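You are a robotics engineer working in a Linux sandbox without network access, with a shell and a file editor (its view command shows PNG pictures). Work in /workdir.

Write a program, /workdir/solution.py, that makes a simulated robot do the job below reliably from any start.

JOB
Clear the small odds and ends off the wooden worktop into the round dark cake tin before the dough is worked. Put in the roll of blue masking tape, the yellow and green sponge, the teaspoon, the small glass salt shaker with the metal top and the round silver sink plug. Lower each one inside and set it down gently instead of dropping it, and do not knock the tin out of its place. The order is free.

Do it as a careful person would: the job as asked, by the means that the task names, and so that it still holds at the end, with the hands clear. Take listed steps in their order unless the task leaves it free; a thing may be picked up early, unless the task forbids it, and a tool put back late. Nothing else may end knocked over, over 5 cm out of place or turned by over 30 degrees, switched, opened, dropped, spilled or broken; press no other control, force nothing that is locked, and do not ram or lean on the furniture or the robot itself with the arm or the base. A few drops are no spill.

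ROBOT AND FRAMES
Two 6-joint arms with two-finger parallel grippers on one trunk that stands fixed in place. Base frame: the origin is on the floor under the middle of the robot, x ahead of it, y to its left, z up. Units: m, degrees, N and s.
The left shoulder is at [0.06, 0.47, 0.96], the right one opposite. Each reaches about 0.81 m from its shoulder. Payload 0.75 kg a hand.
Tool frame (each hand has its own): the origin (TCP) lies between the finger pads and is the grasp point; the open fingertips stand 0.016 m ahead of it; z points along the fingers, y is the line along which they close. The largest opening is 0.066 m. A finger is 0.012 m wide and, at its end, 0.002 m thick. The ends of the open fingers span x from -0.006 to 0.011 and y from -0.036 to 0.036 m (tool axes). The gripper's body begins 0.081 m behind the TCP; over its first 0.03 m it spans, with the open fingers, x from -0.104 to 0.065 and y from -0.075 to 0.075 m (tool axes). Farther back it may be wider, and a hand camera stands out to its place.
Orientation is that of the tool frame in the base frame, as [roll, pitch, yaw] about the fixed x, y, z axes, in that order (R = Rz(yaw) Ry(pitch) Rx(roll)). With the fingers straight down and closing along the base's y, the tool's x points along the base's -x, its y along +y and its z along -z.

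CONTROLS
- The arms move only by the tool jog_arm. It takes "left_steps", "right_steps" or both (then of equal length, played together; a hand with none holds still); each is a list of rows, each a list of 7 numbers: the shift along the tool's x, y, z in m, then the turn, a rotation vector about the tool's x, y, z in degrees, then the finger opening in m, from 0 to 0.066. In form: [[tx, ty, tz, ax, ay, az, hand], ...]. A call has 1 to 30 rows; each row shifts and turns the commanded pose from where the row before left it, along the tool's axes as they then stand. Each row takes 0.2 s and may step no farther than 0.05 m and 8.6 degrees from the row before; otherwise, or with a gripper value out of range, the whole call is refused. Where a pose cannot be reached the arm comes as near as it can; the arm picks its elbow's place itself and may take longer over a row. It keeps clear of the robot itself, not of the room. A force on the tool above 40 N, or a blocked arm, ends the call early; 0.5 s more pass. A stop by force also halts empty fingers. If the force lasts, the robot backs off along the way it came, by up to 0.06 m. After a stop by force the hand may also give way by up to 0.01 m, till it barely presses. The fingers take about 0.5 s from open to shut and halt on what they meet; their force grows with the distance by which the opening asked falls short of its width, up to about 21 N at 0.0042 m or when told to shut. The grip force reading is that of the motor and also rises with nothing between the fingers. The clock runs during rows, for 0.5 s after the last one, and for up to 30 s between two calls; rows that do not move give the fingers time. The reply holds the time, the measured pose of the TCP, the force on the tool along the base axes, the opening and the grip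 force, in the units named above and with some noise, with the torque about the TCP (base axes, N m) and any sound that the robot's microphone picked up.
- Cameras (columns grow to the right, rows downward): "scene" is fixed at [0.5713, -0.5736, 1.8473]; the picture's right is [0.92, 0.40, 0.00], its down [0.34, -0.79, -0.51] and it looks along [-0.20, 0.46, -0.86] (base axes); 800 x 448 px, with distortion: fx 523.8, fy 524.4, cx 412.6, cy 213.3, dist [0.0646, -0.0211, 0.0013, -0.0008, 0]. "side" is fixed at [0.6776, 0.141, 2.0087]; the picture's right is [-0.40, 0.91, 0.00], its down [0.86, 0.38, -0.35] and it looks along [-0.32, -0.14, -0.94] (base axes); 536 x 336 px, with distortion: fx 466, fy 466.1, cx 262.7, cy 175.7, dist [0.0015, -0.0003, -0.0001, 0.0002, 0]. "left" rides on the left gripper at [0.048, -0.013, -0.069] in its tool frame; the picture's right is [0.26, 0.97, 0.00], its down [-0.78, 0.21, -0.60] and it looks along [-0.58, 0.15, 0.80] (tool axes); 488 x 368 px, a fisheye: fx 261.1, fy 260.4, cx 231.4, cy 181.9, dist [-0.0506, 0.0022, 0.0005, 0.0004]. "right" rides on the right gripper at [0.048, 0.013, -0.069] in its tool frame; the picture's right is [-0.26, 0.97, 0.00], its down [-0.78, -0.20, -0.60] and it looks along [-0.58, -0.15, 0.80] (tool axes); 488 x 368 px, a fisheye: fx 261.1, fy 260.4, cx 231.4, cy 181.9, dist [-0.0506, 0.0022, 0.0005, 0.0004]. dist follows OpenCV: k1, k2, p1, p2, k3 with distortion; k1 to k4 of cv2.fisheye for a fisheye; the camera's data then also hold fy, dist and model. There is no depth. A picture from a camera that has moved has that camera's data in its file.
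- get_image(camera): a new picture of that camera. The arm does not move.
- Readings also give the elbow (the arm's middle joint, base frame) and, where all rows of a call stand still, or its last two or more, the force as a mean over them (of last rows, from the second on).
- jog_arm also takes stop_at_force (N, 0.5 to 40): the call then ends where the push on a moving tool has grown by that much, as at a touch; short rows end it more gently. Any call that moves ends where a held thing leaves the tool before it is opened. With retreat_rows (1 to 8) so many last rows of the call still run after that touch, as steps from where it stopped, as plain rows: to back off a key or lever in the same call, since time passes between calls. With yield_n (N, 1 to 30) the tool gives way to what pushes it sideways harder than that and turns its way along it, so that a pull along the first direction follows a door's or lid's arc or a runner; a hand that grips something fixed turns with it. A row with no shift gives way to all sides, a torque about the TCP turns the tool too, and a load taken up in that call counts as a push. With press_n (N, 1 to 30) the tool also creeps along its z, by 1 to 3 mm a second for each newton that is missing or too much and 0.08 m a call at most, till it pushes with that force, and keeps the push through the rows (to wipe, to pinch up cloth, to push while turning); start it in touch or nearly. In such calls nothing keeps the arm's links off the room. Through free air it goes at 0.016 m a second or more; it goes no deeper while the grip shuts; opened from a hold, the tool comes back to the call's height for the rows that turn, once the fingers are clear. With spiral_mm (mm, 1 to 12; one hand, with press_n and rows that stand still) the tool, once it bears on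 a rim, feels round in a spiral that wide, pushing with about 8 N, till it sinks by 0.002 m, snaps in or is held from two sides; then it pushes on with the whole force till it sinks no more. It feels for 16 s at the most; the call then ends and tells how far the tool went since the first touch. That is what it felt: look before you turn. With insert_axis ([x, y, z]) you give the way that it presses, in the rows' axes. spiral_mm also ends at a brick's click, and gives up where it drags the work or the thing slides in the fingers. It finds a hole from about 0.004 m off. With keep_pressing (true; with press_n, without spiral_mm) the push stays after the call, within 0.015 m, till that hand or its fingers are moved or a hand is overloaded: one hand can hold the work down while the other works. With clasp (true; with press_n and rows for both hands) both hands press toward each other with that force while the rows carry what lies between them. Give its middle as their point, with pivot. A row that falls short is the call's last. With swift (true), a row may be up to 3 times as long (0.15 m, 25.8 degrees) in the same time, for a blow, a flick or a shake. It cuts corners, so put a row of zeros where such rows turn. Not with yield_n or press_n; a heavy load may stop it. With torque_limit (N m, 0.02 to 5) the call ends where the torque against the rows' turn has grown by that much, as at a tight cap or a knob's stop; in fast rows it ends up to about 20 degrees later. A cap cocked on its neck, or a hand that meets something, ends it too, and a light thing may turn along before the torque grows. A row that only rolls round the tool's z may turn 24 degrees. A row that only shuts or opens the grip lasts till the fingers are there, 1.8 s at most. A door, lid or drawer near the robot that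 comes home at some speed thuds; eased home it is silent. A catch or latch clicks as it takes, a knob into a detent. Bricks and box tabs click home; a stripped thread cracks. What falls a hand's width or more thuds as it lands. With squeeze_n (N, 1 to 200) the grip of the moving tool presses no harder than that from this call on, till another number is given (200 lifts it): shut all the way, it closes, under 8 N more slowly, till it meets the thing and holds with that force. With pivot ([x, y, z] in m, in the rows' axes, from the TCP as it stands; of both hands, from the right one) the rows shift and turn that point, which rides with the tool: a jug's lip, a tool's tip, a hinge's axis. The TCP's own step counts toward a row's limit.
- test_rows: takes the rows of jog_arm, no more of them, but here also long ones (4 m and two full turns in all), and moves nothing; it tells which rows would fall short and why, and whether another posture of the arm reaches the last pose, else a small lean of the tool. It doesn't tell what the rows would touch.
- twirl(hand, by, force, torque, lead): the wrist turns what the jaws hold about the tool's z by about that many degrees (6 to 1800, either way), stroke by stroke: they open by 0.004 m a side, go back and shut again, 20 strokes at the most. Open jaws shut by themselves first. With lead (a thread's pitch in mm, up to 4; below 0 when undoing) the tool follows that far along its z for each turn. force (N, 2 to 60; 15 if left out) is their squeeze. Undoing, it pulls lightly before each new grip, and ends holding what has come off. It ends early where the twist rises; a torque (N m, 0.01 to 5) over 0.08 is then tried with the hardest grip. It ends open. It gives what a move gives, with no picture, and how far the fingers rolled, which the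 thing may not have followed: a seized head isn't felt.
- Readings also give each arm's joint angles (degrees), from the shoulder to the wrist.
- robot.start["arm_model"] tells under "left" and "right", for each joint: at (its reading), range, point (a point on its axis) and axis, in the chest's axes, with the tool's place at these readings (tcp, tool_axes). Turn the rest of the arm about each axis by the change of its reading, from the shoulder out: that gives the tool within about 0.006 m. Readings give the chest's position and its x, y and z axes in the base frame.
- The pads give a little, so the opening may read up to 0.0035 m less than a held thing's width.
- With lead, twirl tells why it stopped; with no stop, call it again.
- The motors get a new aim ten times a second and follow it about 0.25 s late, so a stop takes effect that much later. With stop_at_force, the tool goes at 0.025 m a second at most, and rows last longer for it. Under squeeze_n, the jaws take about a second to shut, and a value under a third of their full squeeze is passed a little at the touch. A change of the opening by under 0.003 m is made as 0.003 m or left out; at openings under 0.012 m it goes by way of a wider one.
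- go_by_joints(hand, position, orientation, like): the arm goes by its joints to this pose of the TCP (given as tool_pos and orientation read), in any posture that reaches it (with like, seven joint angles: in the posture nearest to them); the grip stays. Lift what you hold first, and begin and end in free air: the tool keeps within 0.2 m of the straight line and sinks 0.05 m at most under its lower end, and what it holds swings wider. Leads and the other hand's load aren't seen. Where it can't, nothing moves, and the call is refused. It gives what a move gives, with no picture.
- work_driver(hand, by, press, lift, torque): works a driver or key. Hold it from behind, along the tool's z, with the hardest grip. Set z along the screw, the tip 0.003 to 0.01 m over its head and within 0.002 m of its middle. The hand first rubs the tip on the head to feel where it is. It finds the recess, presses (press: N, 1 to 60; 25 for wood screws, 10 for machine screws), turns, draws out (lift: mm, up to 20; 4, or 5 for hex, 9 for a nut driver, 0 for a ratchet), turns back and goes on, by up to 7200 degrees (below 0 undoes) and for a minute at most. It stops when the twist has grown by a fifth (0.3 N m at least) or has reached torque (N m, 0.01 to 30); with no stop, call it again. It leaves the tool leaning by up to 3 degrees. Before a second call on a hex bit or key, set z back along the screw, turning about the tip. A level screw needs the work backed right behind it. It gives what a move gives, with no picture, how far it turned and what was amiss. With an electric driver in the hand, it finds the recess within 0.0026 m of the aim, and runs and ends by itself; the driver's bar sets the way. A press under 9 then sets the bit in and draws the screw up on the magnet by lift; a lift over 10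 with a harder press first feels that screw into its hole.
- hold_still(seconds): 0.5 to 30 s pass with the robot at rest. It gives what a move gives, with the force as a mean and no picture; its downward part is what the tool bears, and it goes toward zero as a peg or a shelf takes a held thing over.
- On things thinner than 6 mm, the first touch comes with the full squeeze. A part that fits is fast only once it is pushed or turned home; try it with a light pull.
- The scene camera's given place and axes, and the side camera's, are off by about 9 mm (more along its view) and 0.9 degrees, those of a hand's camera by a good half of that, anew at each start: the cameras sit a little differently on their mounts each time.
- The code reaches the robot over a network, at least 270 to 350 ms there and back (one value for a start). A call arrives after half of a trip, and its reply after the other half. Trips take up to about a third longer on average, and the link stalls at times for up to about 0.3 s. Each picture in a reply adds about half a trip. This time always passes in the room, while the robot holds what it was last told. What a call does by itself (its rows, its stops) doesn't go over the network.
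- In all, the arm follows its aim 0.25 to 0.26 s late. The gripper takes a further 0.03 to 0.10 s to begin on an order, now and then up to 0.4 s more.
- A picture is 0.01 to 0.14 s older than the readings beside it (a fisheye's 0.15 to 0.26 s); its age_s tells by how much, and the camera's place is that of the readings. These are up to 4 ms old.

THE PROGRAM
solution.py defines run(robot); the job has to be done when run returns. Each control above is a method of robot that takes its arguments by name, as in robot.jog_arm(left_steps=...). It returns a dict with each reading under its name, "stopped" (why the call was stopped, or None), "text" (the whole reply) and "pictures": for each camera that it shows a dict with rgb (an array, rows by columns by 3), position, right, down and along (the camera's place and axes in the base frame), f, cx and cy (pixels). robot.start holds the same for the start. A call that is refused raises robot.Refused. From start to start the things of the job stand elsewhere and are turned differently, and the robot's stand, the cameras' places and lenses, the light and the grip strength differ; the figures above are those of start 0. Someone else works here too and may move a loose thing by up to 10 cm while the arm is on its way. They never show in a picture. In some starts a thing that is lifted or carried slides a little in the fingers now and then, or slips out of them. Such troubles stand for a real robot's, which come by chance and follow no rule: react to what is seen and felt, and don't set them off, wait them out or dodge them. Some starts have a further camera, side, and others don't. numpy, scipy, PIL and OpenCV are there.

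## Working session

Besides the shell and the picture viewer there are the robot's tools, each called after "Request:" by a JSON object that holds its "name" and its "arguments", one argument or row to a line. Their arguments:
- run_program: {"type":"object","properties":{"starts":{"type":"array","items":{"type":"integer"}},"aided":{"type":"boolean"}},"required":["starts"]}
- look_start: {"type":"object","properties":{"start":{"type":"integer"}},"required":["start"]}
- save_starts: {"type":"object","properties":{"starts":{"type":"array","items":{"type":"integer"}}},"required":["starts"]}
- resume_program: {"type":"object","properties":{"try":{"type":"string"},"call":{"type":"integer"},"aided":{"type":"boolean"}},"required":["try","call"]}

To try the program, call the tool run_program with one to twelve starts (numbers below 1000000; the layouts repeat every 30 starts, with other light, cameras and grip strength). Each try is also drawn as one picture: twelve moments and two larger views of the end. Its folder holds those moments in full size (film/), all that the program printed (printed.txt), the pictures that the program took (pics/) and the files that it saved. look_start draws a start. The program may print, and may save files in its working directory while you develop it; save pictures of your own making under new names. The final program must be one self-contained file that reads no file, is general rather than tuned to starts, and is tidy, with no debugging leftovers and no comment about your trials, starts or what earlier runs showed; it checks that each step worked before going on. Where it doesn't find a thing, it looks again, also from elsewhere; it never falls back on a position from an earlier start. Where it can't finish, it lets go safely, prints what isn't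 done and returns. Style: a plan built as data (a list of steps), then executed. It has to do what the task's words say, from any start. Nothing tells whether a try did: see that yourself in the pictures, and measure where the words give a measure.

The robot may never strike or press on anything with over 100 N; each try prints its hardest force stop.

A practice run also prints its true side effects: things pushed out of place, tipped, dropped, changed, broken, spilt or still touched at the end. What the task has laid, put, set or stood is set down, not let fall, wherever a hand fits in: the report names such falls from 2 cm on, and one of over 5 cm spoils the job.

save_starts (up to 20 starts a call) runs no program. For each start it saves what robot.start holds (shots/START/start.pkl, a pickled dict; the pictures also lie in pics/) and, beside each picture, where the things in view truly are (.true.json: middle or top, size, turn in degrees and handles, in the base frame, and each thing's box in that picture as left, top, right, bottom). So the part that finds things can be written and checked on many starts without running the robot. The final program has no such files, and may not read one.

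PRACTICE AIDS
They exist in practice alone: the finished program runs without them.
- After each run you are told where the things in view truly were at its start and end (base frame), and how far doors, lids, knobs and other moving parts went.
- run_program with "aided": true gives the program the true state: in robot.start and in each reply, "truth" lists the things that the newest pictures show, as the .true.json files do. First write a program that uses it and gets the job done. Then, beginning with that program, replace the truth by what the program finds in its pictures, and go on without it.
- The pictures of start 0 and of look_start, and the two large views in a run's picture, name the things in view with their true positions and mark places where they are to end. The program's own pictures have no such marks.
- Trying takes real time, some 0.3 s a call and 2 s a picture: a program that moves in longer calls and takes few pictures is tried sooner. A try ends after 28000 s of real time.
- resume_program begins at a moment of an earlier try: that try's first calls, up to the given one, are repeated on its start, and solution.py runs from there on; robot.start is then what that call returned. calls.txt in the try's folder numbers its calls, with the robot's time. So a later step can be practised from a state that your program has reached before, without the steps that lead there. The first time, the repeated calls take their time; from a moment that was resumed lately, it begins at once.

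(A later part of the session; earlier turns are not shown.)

```bash
cd /workdir; python3 -c "
import pickle,json,glob,os
for i in range(30):
    s=pickle.load(open(f'shots/{i}/start.pkl','rb'))
    print('--',i,list(s['pictures']),s['left_tool_pos'],s['right_tool_pos'],s['chest position'], s['pictures']['scene']['position'], s['pictures']['scene']['f'],s['pictures']['scene']['rgb'].shape)
    T={}
    for f in glob.glob(f'shots/{i}/pics/*.true.json'):
        for t in json.load(open(f))['things']: T[t['name']]=t
    sc=[t['name'] for t in json.load(open(f'shots/{i}/pics/000_scene.true.json'))['things']]
    for n in sorted(T):
        t=T[n]; print('   ',n,t['centre'],t.get('size'),t.get('yaw'),t.get('foot_top_z',t.get('top_z')),t.get('handles',''),'' if n in sc else 'NOT IN SCENE')
"
```

```text
-- 0 ['scene', 'right', 'left', 'side'] [0.2533, 0.1422, 1.1838] [0.3005, -0.4699, 1.1583] [0.0001, -0.0001, 0.96] [ 0.5713 -0.5736  1.8473] 523.8 (448, 800, 3)
    cake tin [0.483, 0.01, 0.937] [0.21, 0.207, 0.075] -90.0 [0.9, 0.975]  
    masking tape [0.379, 0.399, 0.912] [0.112, 0.112, 0.025] -143.0 [0.9, 0.925]  
    plug [0.455, -0.182, 0.913] [0.068, 0.068, 0.027] -117.0 [0.9, 0.927] [[0.455, -0.182, 0.922]] 
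    salt mill [0.5, -0.48, 0.99] [0.056, 0.056, 0.18] -90.0 [0.9, 1.08]  
    salt shaker [0.38, 0.205, 0.944] [0.042, 0.042, 0.088] -164.0 [0.9, 0.988]  
    sponge [0.483, -0.344, 0.916] None None 0.932  
    teaspoon [0.527, 0.19, 0.907] [0.14, 0.029, 0.014] 39.0 [0.9, 0.914] [[0.512, 0.178, 0.907]] 
-- 1 ['scene', 'right', 'left', 'side'] [0.2591, 0.1315, 1.162] [0.2714, -0.1018, 1.1613] [0.0, 0.0, 0.96] [0.9015 0.3911 1.7882] 524.4 (448, 800, 3)
    cake tin [0.402, -0.024, 0.937] [0.21, 0.207, 0.075] -78.0 [0.9, 0.975]  
    masking tape [0.445, 0.431, 0.912] [0.112, 0.112, 0.025] -25.0 [0.9, 0.925]  
    plug [0.328, -0.25, 0.913] [0.068, 0.068, 0.027] -14.0 [0.9, 0.927] [[0.328, -0.25, 0.922]] 
    salt shaker [0.31, 0.196, 0.944] [0.042, 0.042, 0.088] 24.0 [0.9, 0.988]  
    sponge [0.43, -0.4, 0.916] None None 0.932  
    teaspoon [0.434, 0.239, 0.907] [0.14, 0.029, 0.014] 19.0 [0.9, 0.914] [[0.416, 0.233, 0.907]] 
-- 2 ['scene', 'right', 'left', 'side'] [0.2791, 0.0821, 1.1609] [0.2628, -0.1223, 1.1617] [-0.0001, -0.0002, 0.9601] [ 0.7956 -0.3292  1.6969] 565.7 (448, 800, 3)
    cake tin [0.317, -0.084, 0.937] [0.21, 0.207, 0.075] -8.0 [0.9, 0.975]  
    masking tape [0.307, 0.322, 0.912] [0.112, 0.112, 0.025] 73.0 [0.9, 0.925]  
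    plug [0.272, -0.339, 0.913] [0.068, 0.068, 0.027] -60.0 [0.9, 0.927] [[0.272, -0.339, 0.922]] 
    salt shaker [0.383, 0.118, 0.944] [0.042, 0.042, 0.088] 7.0 [0.9, 0.988]  
    sponge [0.389, -0.297, 0.916] None None 0.932  
    teaspoon [0.402, 0.215, 0.907] [0.14, 0.029, 0.014] 173.0 [0.9, 0.914] [[0.421, 0.213, 0.907]] 
-- 3 ['scene', 'right', 'left', 'side'] [0.2675, 0.1129, 1.161] [0.2599, -0.1283, 1.1621] [0.0, -0.0002, 0.9599] [0.7411 0.5892 1.6586] 474.1 (448, 800, 3)
    cake tin [0.413, -0.088, 0.937] [0.21, 0.207, 0.075] -93.0 [0.9, 0.975]  
    masking tape [0.445, 0.349, 0.912] [0.112, 0.112, 0.025] -164.0 [0.9, 0.925]  
    plug [0.322, -0.355, 0.913] [0.068, 0.068, 0.027] 146.0 [0.9, 0.927] [[0.322, -0.355, 0.922]] 
    salt shaker [0.302, 0.212, 0.944] [0.042, 0.042, 0.088] -122.0 [0.9, 0.988]  
    sponge [0.427, -0.355, 0.916] None None 0.932  
    teaspoon [0.447, 0.149, 0.907] [0.14, 0.029, 0.014] -122.0 [0.9, 0.914] [[0.457, 0.165, 0.907]] 
-- 4 ['scene', 'right', 'left', 'side'] [0.3094, 0.1733, 1.1615] [0.3003, -0.47, 1.1582] [-0.0001, -0.0002, 0.9599] [0.9454 0.3083 1.7788] 553.5 (448, 800, 3)
    cake tin [0.436, -0.014, 0.937] [0.21, 0.207, 0.075] 104.0 [0.9, 0.975]  
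    masking tape [0.427, 0.397, 0.912] [0.112, 0.112, 0.025] -32.0 [0.9, 0.925]  
    plug [0.368, -0.201, 0.913] [0.068, 0.068, 0.027] -93.0 [0.9, 0.927] [[0.368, -0.201, 0.922]] 
    salt mill [0.5, -0.53, 0.99] [0.056, 0.056, 0.18] -90.0 [0.9, 1.08]  
    salt shaker [0.464, 0.274, 0.944] [0.042, 0.042, 0.088] -29.0 [0.9, 0.988]  
    sponge [0.515, -0.328, 0.916] None None 0.932  
    teaspoon [0.557, 0.303, 0.907] [0.14, 0.029, 0.014] 71.0 [0.9, 0.914] [[0.551, 0.285, 0.907]] 
-- 5 ['scene', 'right', 'left', 'side'] [0.2594, 0.131, 1.1618] [0.3007, -0.4706, 1.1576] [-0.0, 0.0001, 0.9599] [ 0.8058 -0.6547  1.6171] 616.3 (448, 800, 3)
    cake tin [0.401, 0.009, 0.937] [0.21, 0.207, 0.075] 175.0 [0.9, 0.975]  
    masking tape [0.494, 0.385, 0.912] [0.112, 0.112, 0.025] -173.0 [0.9, 0.925]  
    plug [0.383, -0.183, 0.913] [0.068, 0.068, 0.027] -106.0 [0.9, 0.927] [[0.383, -0.183, 0.922]] 
    salt mill [0.5, -0.48, 0.99] [0.056, 0.056, 0.18] -90.0 [0.9, 1.08]  
    salt shaker [0.407, 0.16, 0.944] [0.042, 0.042, 0.088] 87.0 [0.9, 0.988]  
    sponge [0.498, -0.2, 0.916] None None 0.932  
    teaspoon [0.508, 0.249, 0.907] [0.14, 0.029, 0.014] -22.0 [0.9, 0.914] [[0.49, 0.256, 0.907]] 
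-- 6 ['scene', 'right', 'left', 'side'] [0.2757, 0.092, 1.1608] [0.2691, -0.1097, 1.1607] [-0.0, -0.0, 0.96] [ 0.833  -0.6149  1.5567] 523.7 (448, 800, 3)
    cake tin [0.4, -0.052, 0.937] [0.21, 0.207, 0.075] -83.0 [0.9, 0.975]  
    masking tape [0.424, 0.362, 0.912] [0.112, 0.112, 0.025] 105.0 [0.9, 0.925]  
    plug [0.416, -0.233, 0.913] [0.068, 0.068, 0.027] 123.0 [0.9, 0.927] [[0.416, -0.233, 0.922]] 
    salt shaker [0.351, 0.11, 0.944] [0.042, 0.042, 0.088] -104.0 [0.9, 0.988]  
    sponge [0.388, -0.379, 0.916] None None 0.932  
    teaspoon [0.454, 0.15, 0.907] [0.14, 0.029, 0.014] -137.0 [0.9, 0.914] [[0.468, 0.163, 0.907]] 
-- 7 ['scene', 'right', 'left', 'side'] [0.2852, 0.2105, 1.1624] [0.3006, -0.4698, 1.1578] [0.0001, -0.0001, 0.9601] [ 0.9594 -0.2163  1.7223] 616.7 (448, 800, 3)
    cake tin [0.383, 0.01, 0.937] [0.21, 0.207, 0.075] -90.0 [0.9, 0.975]  
    masking tape [0.319, 0.438, 0.912] [0.112, 0.112, 0.025] 104.0 [0.9, 0.925]  
    plug [0.287, -0.206, 0.913] [0.068, 0.068, 0.027] 118.0 [0.9, 0.927] [[0.287, -0.206, 0.922]] 
    salt mill [0.4, -0.48, 0.99] [0.056, 0.056, 0.18] -90.0 [0.9, 1.08]  
    salt shaker [0.243, 0.157, 0.944] [0.042, 0.042, 0.088] 133.0 [0.9, 0.988]  
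    sponge [0.407, -0.242, 0.916] None None 0.932  
    teaspoon [0.39, 0.224, 0.907] [0.14, 0.029, 0.014] -64.0 [0.9, 0.914] [[0.381, 0.241, 0.907]] 
-- 8 ['scene', 'right', 'left', 'side'] [0.2765, 0.0884, 1.1613] [0.2999, -0.1888, 1.1621] [-0.0002, -0.0, 0.96] [ 0.9529 -0.3629  1.6442] 549.1 (448, 800, 3)
    cake tin [0.352, -0.11, 0.937] [0.21, 0.207, 0.075] -7.0 [0.9, 0.975]  
    masking tape [0.391, 0.362, 0.912] [0.112, 0.112, 0.025] 166.0 [0.9, 0.925]  
    plug [0.274, -0.446, 0.913] [0.068, 0.068, 0.027] 72.0 [0.9, 0.927] [[0.274, -0.446, 0.922]] 
    salt mill [0.4, -0.58, 0.99] [0.056, 0.056, 0.18] -90.0 [0.9, 1.08]  
    salt shaker [0.401, 0.075, 0.944] [0.042, 0.042, 0.088] -68.0 [0.9, 0.988]  
    sponge [0.437, -0.398, 0.916] None None 0.932  
    teaspoon [0.34, 0.173, 0.907] [0.14, 0.029, 0.014] 164.0 [0.9, 0.914] [[0.359, 0.168, 0.907]] 
-- 9 ['scene', 'right', 'left', 'side'] [0.3076, 0.1767, 1.1617] [0.3002, -0.4706, 1.1581] [0.0, -0.0, 0.9601] [0.9717 0.299  1.7397] 609.8 (448, 800, 3)
    cake tin [0.398, 0.006, 0.937] [0.21, 0.207, 0.075] -163.0 [0.9, 0.975]  
    masking tape [0.378, 0.396, 0.912] [0.112, 0.112, 0.025] -28.0 [0.9, 0.925]  
    plug [0.376, -0.276, 0.913] [0.068, 0.068, 0.027] 159.0 [0.9, 0.927] [[0.376, -0.276, 0.922]] 
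    salt mill [0.45, -0.43, 0.99] [0.056, 0.056, 0.18] -90.0 [0.9, 1.08]  
    salt shaker [0.345, 0.202, 0.944] [0.042, 0.042, 0.088] -88.0 [0.9, 0.988]  
    sponge [0.476, -0.205, 0.916] None None 0.932  
    teaspoon [0.48, 0.209, 0.908] [0.14, 0.029, 0.014] -21.0 [0.9, 0.917] [[0.462, 0.216, 0.907]] 
-- 10 ['scene', 'right', 'left', 'side'] [0.2684, 0.1102, 1.1614] [0.2576, -0.1326, 1.1624] [-0.0, -0.0001, 0.9598] [0.6386 0.456  1.8376] 463.1 (448, 800, 3)
    cake tin [0.433, -0.09, 0.937] [0.21, 0.207, 0.075] -90.0 [0.9, 0.975]  
    masking tape [0.377, 0.376, 0.912] [0.112, 0.112, 0.025] -140.0 [0.9, 0.925]  
    plug [0.305, -0.402, 0.913] [0.068, 0.068, 0.027] 68.0 [0.9, 0.927] [[0.305, -0.402, 0.922]] 
    salt shaker [0.311, 0.238, 0.944] [0.042, 0.042, 0.088] -21.0 [0.9, 0.988]  
    sponge [0.43, -0.284, 0.916] None None 0.932  
    teaspoon [0.407, 0.043, 0.907] [0.14, 0.029, 0.014] 179.0 [0.9, 0.914] [[0.426, 0.043, 0.907]] 
-- 11 ['scene', 'right', 'left', 'side'] [0.2994, 0.47, 1.1587] [0.2997, -0.1897, 1.1618] [-0.0001, -0.0, 0.9599] [ 1.0914 -0.2916  1.6813] 616.7 (448, 800, 3)
    cake tin [0.374, -0.078, 0.937] [0.21, 0.207, 0.075] -178.0 [0.9, 0.975]  
    kitchen scale [0.395, 0.76, 0.909] [0.17, 0.22, 0.018] -90.0 [0.9, 0.918]  
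    kitchen scale tare button [0.309, 0.705, 0.919] None None None [[0.309, 0.705, 0.921]] 
    masking tape [0.426, 0.303, 0.912] [0.112, 0.112, 0.025] 4.0 [0.9, 0.925]  
    plug [0.415, -0.323, 0.913] [0.068, 0.068, 0.027] 156.0 [0.9, 0.927] [[0.415, -0.323, 0.922]] 
    salt shaker [0.39, 0.205, 0.944] [0.042, 0.042, 0.088] 176.0 [0.9, 0.988]  
    sponge [0.444, -0.477, 0.916] None None 0.932  
    teaspoon [0.476, 0.108, 0.907] [0.14, 0.029, 0.014] -19.0 [0.9, 0.915] [[0.458, 0.114, 0.907]] 
-- 12 ['scene', 'right', 'left', 'side'] [0.2575, 0.134, 1.162] [0.273, -0.0985, 1.1604] [-0.0001, 0.0001, 0.9602] [0.8048 0.6882 1.6137] 505.9 (448, 800, 3)
    cake tin [0.376, -0.079, 0.937] [0.21, 0.207, 0.075] -70.0 [0.9, 0.975]  
    masking tape [0.44, 0.416, 0.912] [0.112, 0.112, 0.025] -65.0 [0.9, 0.925]  
    plug [0.319, -0.312, 0.913] [0.068, 0.068, 0.027] 47.0 [0.9, 0.927] [[0.319, -0.312, 0.922]] 
    salt shaker [0.312, 0.241, 0.944] [0.042, 0.042, 0.088] -121.0 [0.9, 0.988]  
    sponge [0.471, -0.31, 0.916] None None 0.932  
    teaspoon [0.423, 0.154, 0.907] [0.14, 0.029, 0.014] 77.0 [0.9, 0.914] [[0.419, 0.135, 0.907]] 
-- 13 ['scene', 'right', 'left', 'side'] [0.2629, 0.123, 1.1619] [0.2593, -0.1295, 1.1619] [0.0001, -0.0001, 0.96] [ 0.6764 -0.3732  1.777 ] 529.1 (448, 800, 3)
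    cake tin [0.384, -0.053, 0.937] [0.21, 0.207, 0.075] 94.0 [0.9, 0.975]  
    masking tape [0.426, 0.355, 0.912] [0.112, 0.112, 0.025] 93.0 [0.9, 0.925]  
    plug [0.396, -0.255, 0.913] [0.068, 0.068, 0.027] -51.0 [0.9, 0.927] [[0.396, -0.255, 0.922]] 
    salt mill [0.45, -0.48, 0.99] [0.056, 0.056, 0.18] -90.0 [0.9, 1.08]  
    salt shaker [0.379, 0.208, 0.944] [0.042, 0.042, 0.088] 83.0 [0.9, 0.988]  
    sponge [0.49, -0.24, 0.916] None None 0.932  
    teaspoon [0.383, 0.133, 0.907] [0.14, 0.029, 0.014] 9.0 [0.9, 0.914] [[0.364, 0.13, 0.907]] 
-- 14 ['scene', 'right', 'left', 'side'] [0.2638, 0.1224, 1.1615] [0.3103, -0.1708, 1.1618] [0.0001, 0.0002, 0.96] [ 1.0626 -0.2146  1.6619] 598.8 (448, 800, 3)
    cake tin [0.455, -0.106, 0.937] [0.21, 0.207, 0.075] -2.0 [0.9, 0.975]  
    masking tape [0.399, 0.407, 0.912] [0.112, 0.112, 0.025] 13.0 [0.9, 0.925]  
    plug [0.45, -0.335, 0.913] [0.068, 0.068, 0.027] 67.0 [0.9, 0.927] [[0.45, -0.335, 0.922]] 
    salt mill [0.5, -0.53, 0.99] [0.056, 0.056, 0.18] -90.0 [0.9, 1.08]  
    salt shaker [0.384, 0.107, 0.944] [0.042, 0.042, 0.088] 2.0 [0.9, 0.988]  
    sponge [0.54, -0.29, 0.916] None None 0.932  
    teaspoon [0.504, 0.157, 0.907] [0.14, 0.029, 0.014] -171.0 [0.9, 0.914] [[0.523, 0.16, 0.907]] 
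-- 15 ['scene', 'right', 'left', 'side'] [0.2638, 0.1215, 1.1616] [0.2681, -0.1103, 1.1619] [0.0001, -0.0, 0.9601] [0.774  0.3962 1.7232] 532.3 (448, 800, 3)
    cake tin [0.375, -0.042, 0.937] [0.21, 0.207, 0.075] -112.0 [0.9, 0.975]  
    masking tape [0.459, 0.277, 0.912] [0.112, 0.112, 0.025] 86.0 [0.9, 0.925]  
    plug [0.343, -0.286, 0.913] [0.068, 0.068, 0.027] -16.0 [0.9, 0.927] [[0.343, -0.286, 0.922]] 
    salt shaker [0.294, 0.245, 0.944] [0.042, 0.042, 0.088] 146.0 [0.9, 0.988]  
    sponge [0.458, -0.309, 0.916] None None 0.932  
    teaspoon [0.44, 0.162, 0.907] [0.14, 0.029, 0.014] 158.0 [0.9, 0.914] [[0.458, 0.155, 0.907]] 
-- 16 ['scene', 'right', 'left', 'side'] [0.2692, 0.1092, 1.1608] [0.2635, -0.1211, 1.161] [0.0001, -0.0, 0.96] [ 0.733  -0.3256  1.7973] 509.8 (448, 800, 3)
    cake tin [0.346, -0.029, 0.937] [0.21, 0.207, 0.075] -6.0 [0.9, 0.975]  
    masking tape [0.394, 0.374, 0.912] [0.112, 0.112, 0.025] 102.0 [0.9, 0.925]  
    plug [0.267, -0.365, 0.913] [0.068, 0.068, 0.027] -111.0 [0.9, 0.927] [[0.267, -0.365, 0.922]] 
    salt shaker [0.251, 0.136, 0.944] [0.042, 0.042, 0.088] -8.0 [0.9, 0.988]  
    sponge [0.434, -0.307, 0.916] None None 0.932  
    teaspoon [0.424, 0.22, 0.907] [0.14, 0.029, 0.014] -96.0 [0.9, 0.914] [[0.426, 0.239, 0.907]] 
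-- 17 ['scene', 'right', 'left', 'side'] [0.2581, 0.1339, 1.1622] [0.2774, -0.0861, 1.1605] [-0.0, -0.0001, 0.9601] [ 0.6952 -0.5656  1.7203] 472.8 (448, 800, 3)
    cake tin [0.335, -0.051, 0.937] [0.21, 0.207, 0.075] 33.0 [0.9, 0.975]  
    masking tape [0.296, 0.401, 0.912] [0.112, 0.112, 0.025] -114.0 [0.9, 0.925]  
    plug [0.281, -0.259, 0.913] [0.068, 0.068, 0.027] 135.0 [0.9, 0.927] [[0.281, -0.259, 0.922]] 
    salt shaker [0.402, 0.164, 0.944] [0.042, 0.042, 0.088] 78.0 [0.9, 0.988]  
    sponge [0.376, -0.383, 0.916] None None 0.932  
    teaspoon [0.338, 0.268, 0.907] [0.14, 0.029, 0.014] 175.0 [0.9, 0.914] [[0.357, 0.266, 0.907]] 
-- 18 ['scene', 'right', 'left', 'side'] [0.3007, 0.4704, 1.1605] [0.2596, -0.1295, 1.162] [0.0001, 0.0, 0.96] [0.8512 0.58   1.6482] 560.1 (448, 800, 3)
    cake tin [0.39, -0.139, 0.937] [0.21, 0.207, 0.075] 69.0 [0.9, 0.975]  
    kitchen scale [0.395, 0.76, 0.909] [0.17, 0.22, 0.018] -90.0 [0.9, 0.918]  
    kitchen scale tare button [0.309, 0.705, 0.919] None None None [[0.309, 0.705, 0.921]] 
    masking tape [0.447, 0.325, 0.912] [0.112, 0.112, 0.025] 11.0 [0.9, 0.925]  
    plug [0.365, -0.463, 0.913] [0.068, 0.068, 0.027] -147.0 [0.9, 0.927] [[0.365, -0.463, 0.922]] 
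    salt shaker [0.339, 0.254, 0.944] [0.042, 0.042, 0.088] 163.0 [0.9, 0.988]  
    sponge [0.465, -0.352, 0.916] None None 0.932  
    teaspoon [0.417, 0.054, 0.907] [0.14, 0.029, 0.014] 5.0 [0.9, 0.914] [[0.398, 0.052, 0.907]] 
-- 19 ['scene', 'right', 'left', 'side'] [0.2685, 0.1105, 1.1607] [0.2721, -0.101, 1.1616] [0.0001, 0.0, 0.9601] [0.7484 0.6067 1.7766] 455.8 (448, 800, 3)
    cake tin [0.38, -0.059, 0.937] [0.21, 0.207, 0.075] -64.0 [0.9, 0.975]  
    masking tape [0.447, 0.445, 0.912] [0.112, 0.112, 0.025] 122.0 [0.9, 0.925]  
    plug [0.338, -0.297, 0.913] [0.068, 0.068, 0.027] 147.0 [0.9, 0.927] [[0.338, -0.297, 0.922]] 
    salt shaker [0.292, 0.126, 0.944] [0.042, 0.042, 0.088] -121.0 [0.9, 0.988]  
    sponge [0.469, -0.32, 0.916] None None 0.932  
    teaspoon [0.376, 0.222, 0.907] [0.14, 0.029, 0.014] -3.0 [0.9, 0.914] [[0.357, 0.223, 0.907]] 
-- 20 ['scene', 'right', 'left', 'side'] [0.3003, 0.4697, 1.1586] [0.3033, -0.1834, 1.1618] [-0.0002, -0.0001, 0.96] [0.5536 0.6434 1.7925] 502.3 (448, 800, 3)
    cake tin [0.41, -0.139, 0.937] [0.21, 0.207, 0.075] 174.0 [0.9, 0.975]  
    kitchen scale [0.395, 0.76, 0.909] [0.17, 0.22, 0.018] -90.0 [0.9, 0.918]  
    kitchen scale tare button [0.309, 0.705, 0.919] None None None [[0.309, 0.705, 0.921]] 
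    masking tape [0.409, 0.276, 0.912] [0.112, 0.112, 0.025] 151.0 [0.9, 0.925]  
    plug [0.312, -0.325, 0.913] [0.068, 0.068, 0.027] -63.0 [0.9, 0.927] [[0.312, -0.325, 0.922]] 
    salt shaker [0.331, 0.133, 0.944] [0.042, 0.042, 0.088] -144.0 [0.9, 0.988]  
    sponge [0.434, -0.438, 0.916] None None 0.932  
    teaspoon [0.439, 0.039, 0.907] [0.14, 0.029, 0.014] 23.0 [0.9, 0.914] [[0.421, 0.031, 0.907]] 
-- 21 ['scene', 'right', 'left', 'side'] [0.2584, 0.1319, 1.1612] [0.2761, -0.0891, 1.1612] [0.0001, 0.0001, 0.9601] [0.651  0.7841 1.5815] 473.8 (448, 800, 3)
    cake tin [0.418, -0.036, 0.937] [0.21, 0.207, 0.075] -178.0 [0.9, 0.975]  
    masking tape [0.42, 0.406, 0.912] [0.112, 0.112, 0.025] -96.0 [0.9, 0.925]  
    plug [0.365, -0.328, 0.913] [0.068, 0.068, 0.027] -169.0 [0.9, 0.927] [[0.365, -0.328, 0.922]] 
    salt shaker [0.307, 0.281, 0.944] [0.042, 0.042, 0.088] 11.0 [0.9, 0.988]  
    sponge [0.473, -0.376, 0.916] None None 0.932  
    teaspoon [0.467, 0.15, 0.907] [0.14, 0.029, 0.014] 36.0 [0.9, 0.914] [[0.451, 0.139, 0.907]] 
-- 22 ['scene', 'right', 'left', 'side'] [0.3005, 0.4699, 1.1851] [0.2779, -0.2192, 1.1884] [0.0002, 0.0, 0.9599] [ 0.9585 -0.3314  1.7711] 542.0 (448, 800, 3)
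    cake tin [0.383, -0.134, 0.937] [0.21, 0.207, 0.075] 9.0 [0.9, 0.975]  
    kitchen scale [0.395, 0.76, 0.909] [0.17, 0.22, 0.018] -90.0 [0.9, 0.918]  
    kitchen scale tare button [0.309, 0.705, 0.919] None None None [[0.309, 0.705, 0.921]] 
    masking tape [0.422, 0.393, 0.912] [0.112, 0.112, 0.025] 130.0 [0.9, 0.925]  
    plug [0.328, -0.427, 0.913] [0.068, 0.068, 0.027] -164.0 [0.9, 0.927] [[0.328, -0.427, 0.922]] 
    salt mill [0.45, -0.58, 0.99] [0.056, 0.056, 0.18] -90.0 [0.9, 1.08]  
    salt shaker [0.348, 0.026, 0.944] [0.042, 0.042, 0.088] -41.0 [0.9, 0.988]  
    sponge [0.466, -0.44, 0.916] None None 0.932  
    teaspoon [0.425, 0.11, 0.907] [0.14, 0.029, 0.014] -103.0 [0.9, 0.914] [[0.429, 0.129, 0.907]] 
-- 23 ['scene', 'right', 'left', 'side'] [0.2619, 0.1257, 1.162] [0.2668, -0.114, 1.1614] [-0.0001, -0.0001, 0.9598] [0.8064 0.5563 1.6962] 525.2 (448, 800, 3)
    cake tin [0.433, -0.04, 0.937] [0.21, 0.207, 0.075] -90.0 [0.9, 0.975]  
    masking tape [0.406, 0.372, 0.912] [0.112, 0.112, 0.025] -36.0 [0.9, 0.925]  
    plug [0.359, -0.199, 0.913] [0.068, 0.068, 0.027] 79.0 [0.9, 0.927] [[0.359, -0.199, 0.922]] 
    salt shaker [0.348, 0.121, 0.944] [0.042, 0.042, 0.088] 149.0 [0.9, 0.988]  
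    sponge [0.441, -0.402, 0.916] None None 0.932  
    teaspoon [0.455, 0.162, 0.907] [0.14, 0.029, 0.014] 55.0 [0.9, 0.914] [[0.444, 0.146, 0.907]] 
-- 24 ['scene', 'right', 'left', 'side'] [0.2732, 0.0986, 1.1611] [0.2592, -0.1294, 1.162] [-0.0002, 0.0001, 0.96] [ 0.8532 -0.2165  1.7637] 556.5 (448, 800, 3)
    cake tin [0.413, -0.044, 0.937] [0.21, 0.207, 0.075] -4.0 [0.9, 0.975]  
    masking tape [0.464, 0.302, 0.912] [0.112, 0.112, 0.025] -178.0 [0.9, 0.925]  
    plug [0.331, -0.368, 0.913] [0.068, 0.068, 0.027] -33.0 [0.9, 0.927] [[0.331, -0.368, 0.922]] 
    salt shaker [0.317, 0.263, 0.944] [0.042, 0.042, 0.088] -20.0 [0.9, 0.988]  
    sponge [0.472, -0.302, 0.916] None None 0.932  
    teaspoon [0.361, 0.134, 0.907] [0.14, 0.029, 0.014] 167.0 [0.9, 0.914] [[0.38, 0.13, 0.907]] 
-- 25 ['scene', 'right', 'left', 'side'] [0.2581, 0.1323, 1.162] [0.2813, -0.0773, 1.1609] [0.0, -0.0, 0.96] [0.8137 0.4848 1.7897] 513.5 (448, 800, 3)
    cake tin [0.402, -0.012, 0.937] [0.21, 0.207, 0.075] 11.0 [0.9, 0.975]  
    masking tape [0.429, 0.454, 0.912] [0.112, 0.112, 0.025] 98.0 [0.9, 0.925]  
    plug [0.356, -0.391, 0.913] [0.068, 0.068, 0.027] -50.0 [0.9, 0.927] [[0.356, -0.391, 0.922]] 
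    salt shaker [0.335, 0.205, 0.944] [0.042, 0.042, 0.088] -158.0 [0.9, 0.988]  
    sponge [0.469, -0.259, 0.916] None None 0.932  
    teaspoon [0.447, 0.219, 0.907] [0.14, 0.029, 0.014] 2.0 [0.9, 0.914] [[0.428, 0.218, 0.907]] 
-- 26 ['scene', 'right', 'left', 'side'] [0.3008, 0.4699, 1.1586] [0.3037, -0.183, 1.162] [0.0001, 0.0001, 0.9602] [0.7381 0.4085 1.9009] 534.2 (448, 800, 3)
    cake tin [0.38, -0.142, 0.937] [0.21, 0.207, 0.075] -97.0 [0.9, 0.975]  
    kitchen scale [0.395, 0.76, 0.909] [0.17, 0.22, 0.018] -90.0 [0.9, 0.918]  
    kitchen scale tare button [0.309, 0.705, 0.919] None None None [[0.309, 0.705, 0.921]] 
    masking tape [0.389, 0.314, 0.912] [0.112, 0.112, 0.025] 146.0 [0.9, 0.925]  
    plug [0.478, -0.361, 0.913] [0.068, 0.068, 0.027] -142.0 [0.9, 0.927] [[0.478, -0.361, 0.922]] 
    salt shaker [0.385, 0.166, 0.944] [0.042, 0.042, 0.088] 88.0 [0.9, 0.988]  
    sponge [0.452, -0.482, 0.916] None None 0.932  
    teaspoon [0.459, 0.067, 0.907] [0.14, 0.029, 0.014] -87.0 [0.9, 0.914] [[0.458, 0.086, 0.907]] 
-- 27 ['scene', 'right', 'left', 'side'] [0.2541, 0.1406, 1.1621] [0.3006, -0.4701, 1.1584] [0.0, -0.0001, 0.9599] [0.8093 0.4076 1.8885] 552.8 (448, 800, 3)
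    cake tin [0.483, 0.01, 0.937] [0.21, 0.207, 0.075] -90.0 [0.9, 0.975]  
    masking tape [0.396, 0.456, 0.912] [0.112, 0.112, 0.025] 102.0 [0.9, 0.925]  
    plug [0.426, -0.322, 0.913] [0.068, 0.068, 0.027] 108.0 [0.9, 0.927] [[0.426, -0.322, 0.922]] 
    salt mill [0.5, -0.48, 0.99] [0.056, 0.056, 0.18] -90.0 [0.9, 1.08]  
    salt shaker [0.363, 0.252, 0.944] [0.042, 0.042, 0.088] 131.0 [0.9, 0.988]  
    sponge [0.52, -0.176, 0.916] None None 0.932  
    teaspoon [0.514, 0.221, 0.907] [0.14, 0.029, 0.014] 109.0 [0.9, 0.914] [[0.52, 0.203, 0.907]] 
-- 28 ['scene', 'right', 'left', 'side'] [0.3004, 0.1884, 1.1623] [0.3008, -0.4698, 1.1578] [0.0002, -0.0, 0.9602] [ 0.6199 -0.6111  1.7677] 549.1 (448, 800, 3)
    cake tin [0.378, 0.05, 0.937] [0.21, 0.207, 0.075] -160.0 [0.9, 0.975]  
    masking tape [0.384, 0.438, 0.912] [0.112, 0.112, 0.025] 16.0 [0.9, 0.925]  
    plug [0.433, -0.267, 0.913] [0.068, 0.068, 0.027] 146.0 [0.9, 0.927] [[0.433, -0.267, 0.922]] 
    salt mill [0.45, -0.48, 0.99] [0.056, 0.056, 0.18] -90.0 [0.9, 1.08]  
    salt shaker [0.315, 0.267, 0.944] [0.042, 0.042, 0.088] -148.0 [0.9, 0.988]  
    sponge [0.471, -0.16, 0.916] None None 0.932  
    teaspoon [0.427, 0.298, 0.907] [0.14, 0.029, 0.014] 41.0 [0.9, 0.914] [[0.413, 0.285, 0.907]] 
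-- 29 ['scene', 'right', 'left', 'side'] [0.28, 0.2178, 1.1629] [0.3002, -0.47, 1.1582] [0.0, 0.0001, 0.9599] [ 0.7407 -0.4982  1.8217] 558.7 (448, 800, 3)
    cake tin [0.373, 0.058, 0.937] [0.21, 0.207, 0.075] 77.0 [0.9, 0.975]  
    masking tape [0.438, 0.499, 0.912] [0.112, 0.112, 0.025] 49.0 [0.9, 0.925]  
    plug [0.346, -0.234, 0.913] [0.068, 0.068, 0.027] 58.0 [0.9, 0.927] [[0.346, -0.234, 0.922]] 
    salt mill [0.45, -0.48, 0.99] [0.056, 0.056, 0.18] -90.0 [0.9, 1.08]  
    salt shaker [0.376, 0.363, 0.944] [0.042, 0.042, 0.088] -79.0 [0.9, 0.988]  
    sponge [0.391, -0.34, 0.916] None None 0.932  
    teaspoon [0.471, 0.254, 0.907] [0.14, 0.029, 0.014] 161.0 [0.9, 0.914] [[0.489, 0.248, 0.907]] 
```

```bash
cd /workdir; mkdir -p v; python3 -c "
import cv2,numpy as np
for k in range(0,30,6):
    ims=[cv2.imread(f'shots/{i}/pics/000_scene.png') for i in range(k,k+6)]
    cv2.imwrite(f'v/scenes{k}.jpg',np.vstack([np.hstack(ims[j:j+2]) for j in (0,2,4)]),[1,92])
ims=[cv2.imread(f'shots/{i}/pics/000_side.png') for i in range(0,12)]
print([i.shape for i in ims])
cv2.imwrite(f'v/side.jpg',np.vstack([np.hstack(ims[j:j+3]) for j in (0,3,6,9)]),[1,92])
"
```

```text
[(336, 536, 3), (336, 536, 3), (336, 536, 3), (336, 536, 3), (336, 536, 3), (336, 536, 3), (336, 536, 3), (336, 536, 3), (336, 536, 3), (336, 536, 3), (336, 536, 3), (336, 536, 3)]
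```

View /workdir/v/scenes0.jpg

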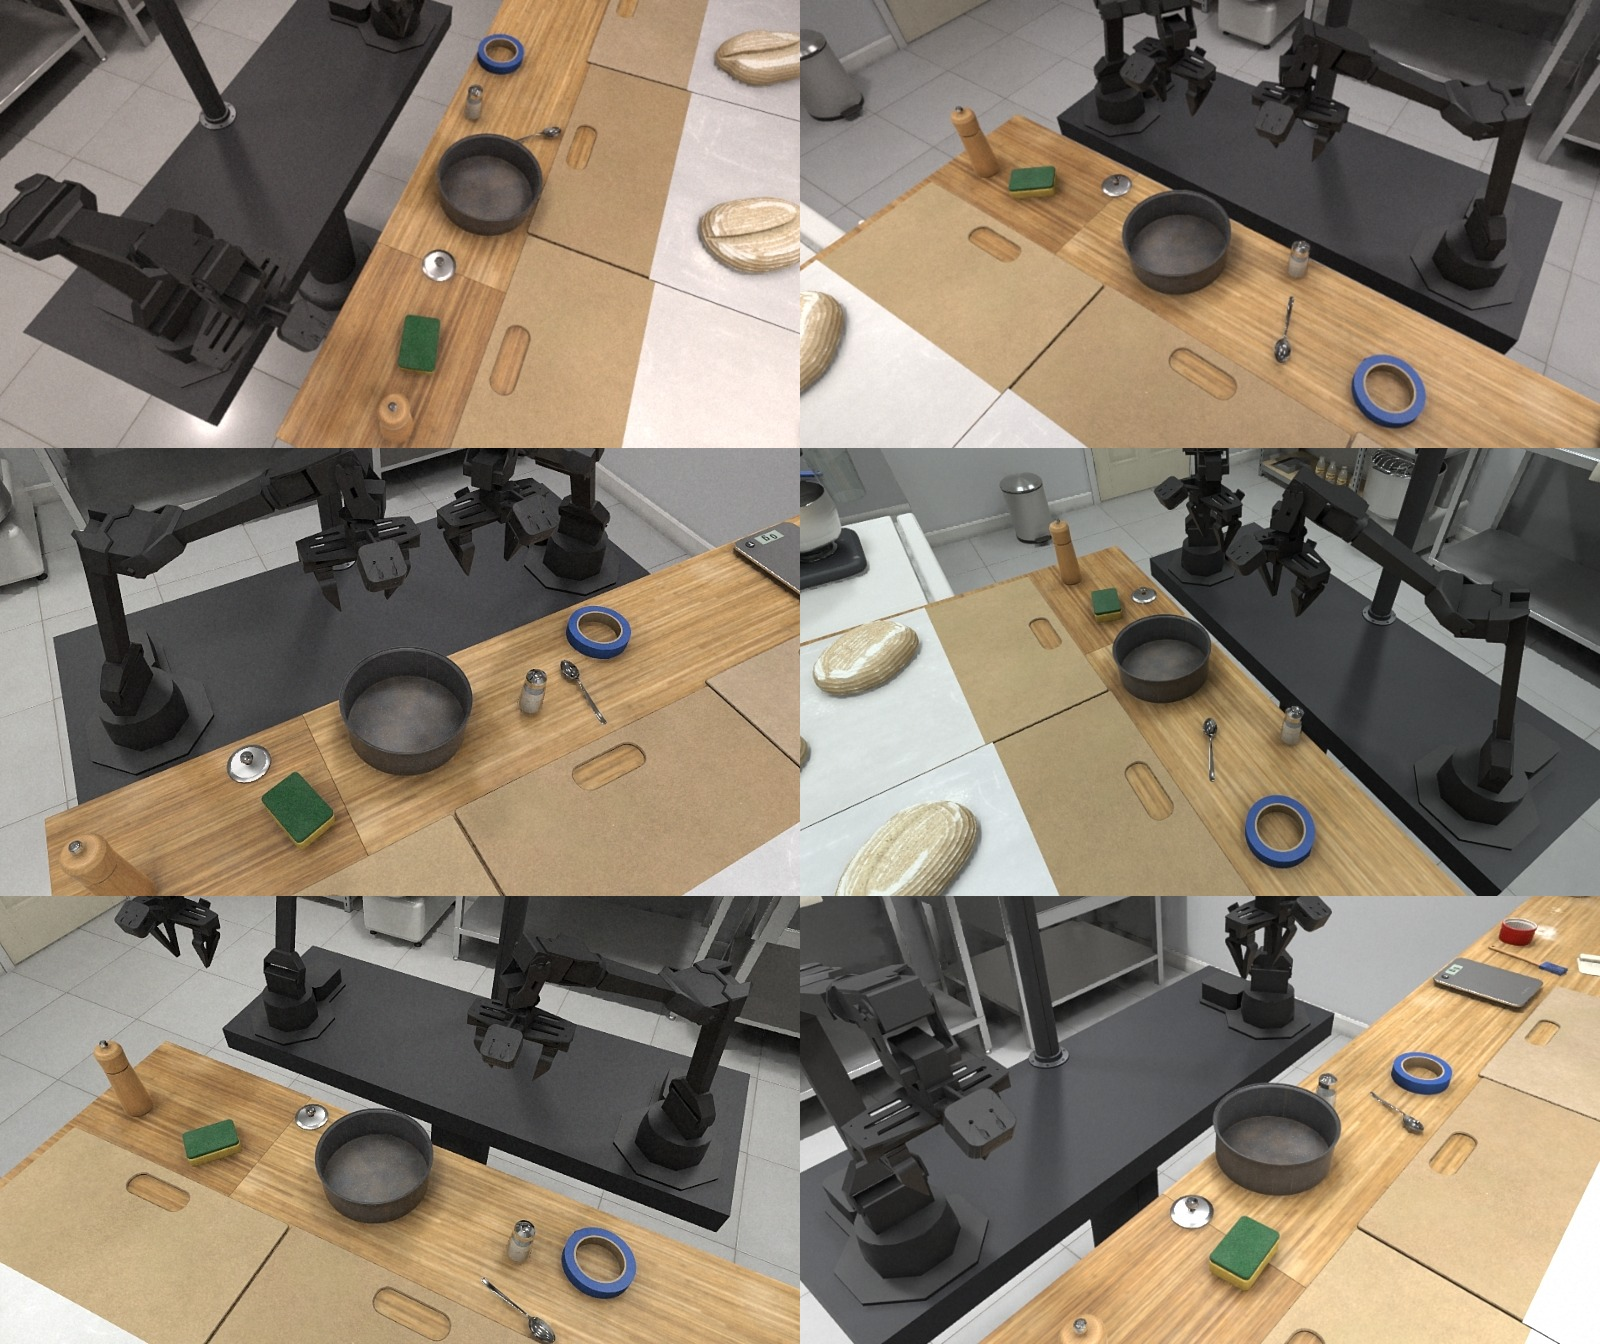

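View /workdir/v/scenes6.jpg

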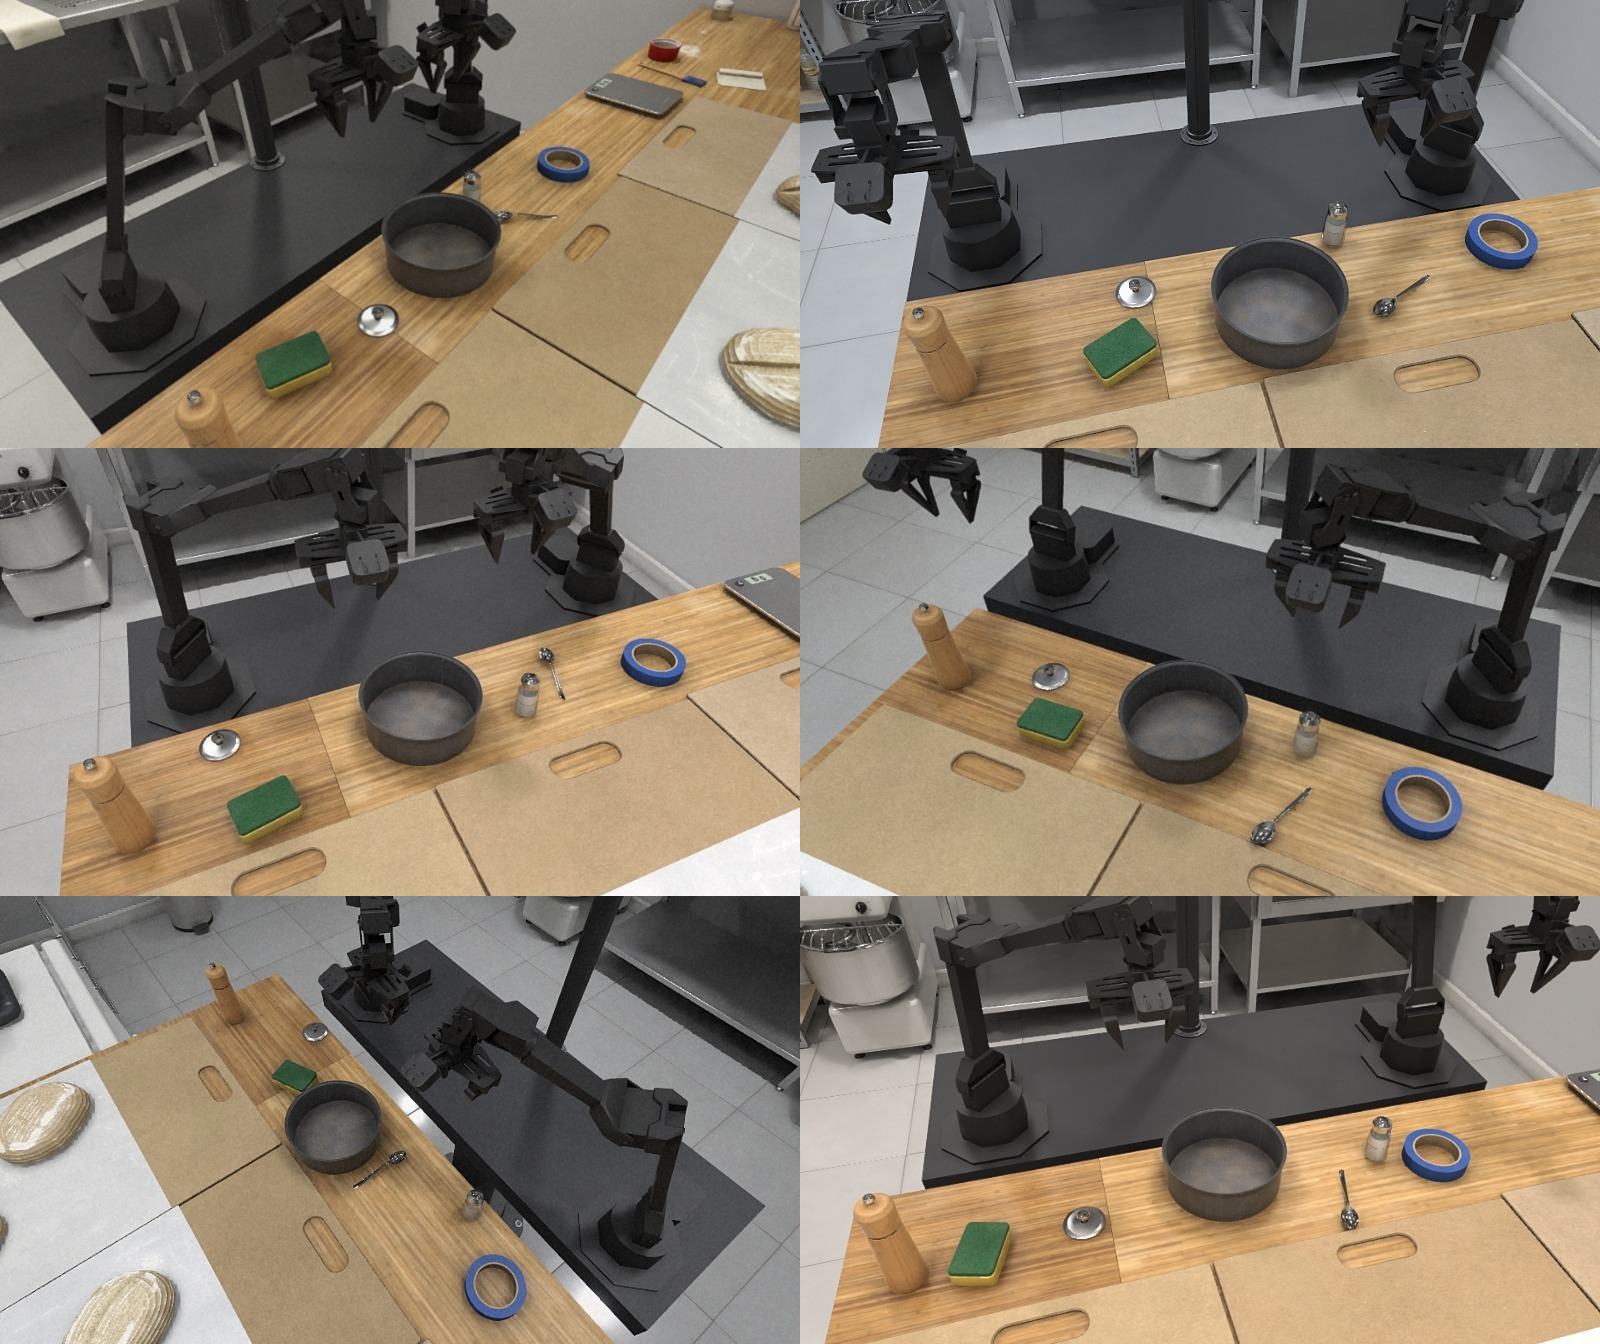

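View /workdir/v/side.jpg

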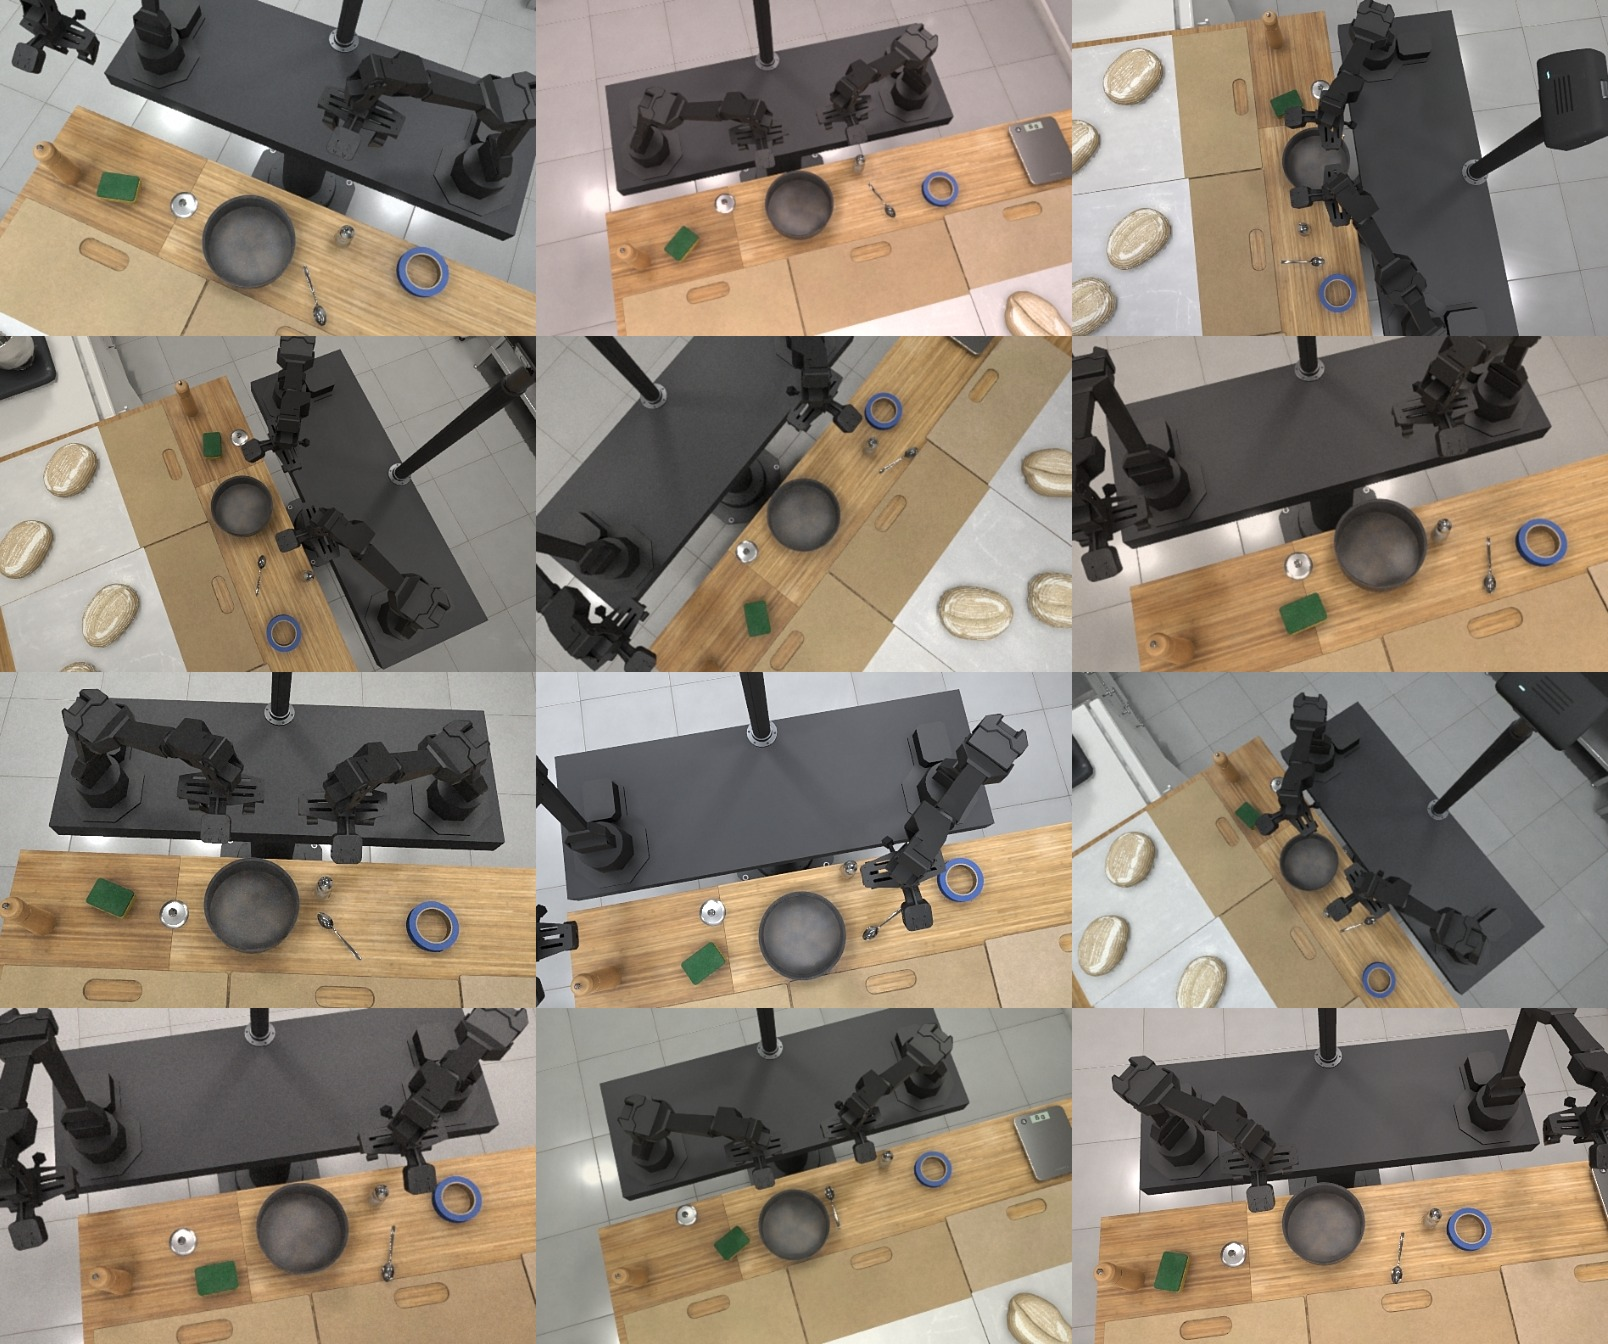

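```bash
cd /workdir; python3 -c "
import cv2,numpy as np,json
ims=[cv2.resize(cv2.imread(f'shots/{i}/pics/000_scene.png'),None,fx=2/3,fy=2/3,interpolation=cv2.INTER_AREA) for i in range(12,30)]
cv2.imwrite(f'v/scenes_rest.jpg',np.vstack([np.hstack(ims[j:j+3]) for j in range(0,18,3)]),[1,92])
rows=[]
for n in ['plug','salt shaker','teaspoon','sponge','masking tape']:
    r=[]
    for i in (2,4,5,6,7,11):
        im=cv2.imread(f'shots/{i}/pics/000_scene.png')
        t=[t for t in json.load(open(f'shots/{i}/pics/000_scene.true.json'))['things'] if t['name']==n][0]
        b=t['box'];c=((b[0]+b[2])/2,(b[1]+b[3])/2);s=int(max(b[2]-b[0],b[3]-b[1])*1.25)
        r.append(cv2.resize(cv2.getRectSubPix(im,(s,s),c),(260,260),interpolation=cv2.INTER_CUBIC))
    rows.append(np.hstack(r))
cv2.imwrite('v/objs.jpg',np.vstack(rows),[1,92])
for i in range(8):
    t=[t for t in json.load(open(f'shots/{i}/pics/000_scene.true.json'))['things'] if t['name']=='sponge'][0]
    c=np.array(t['corners']);print(np.linalg.norm((c-np.roll(c,1,0))[:,:2],axis=1),c[:,2])
"
```

```text
[0.06016644 0.08928606 0.06016644 0.08928606] [0.903 0.917 0.903 0.903]
[0.06030755 0.08937561 0.05966574 0.09013878] [0.903 0.917 0.903 0.903]
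[0.08956004 0.05948109 0.08860023 0.05920304] [0.903 0.903 0.917 0.903]
[0.08949302 0.05913544 0.08981091 0.06008328] [0.903 0.903 0.929 0.903]
[0.06030755 0.09013878 0.06030755 0.09013878] [0.917 0.929 0.903 0.903]
[0.06040695 0.08956004 0.06040695 0.08956004] [0.903 0.917 0.903 0.903]
[0.08895504 0.05980803 0.08895504 0.05980803] [0.917 0.903 0.903 0.903]
[0.0599333  0.08944272 0.0599333  0.08944272] [0.903 0.903 0.917 0.929]
```

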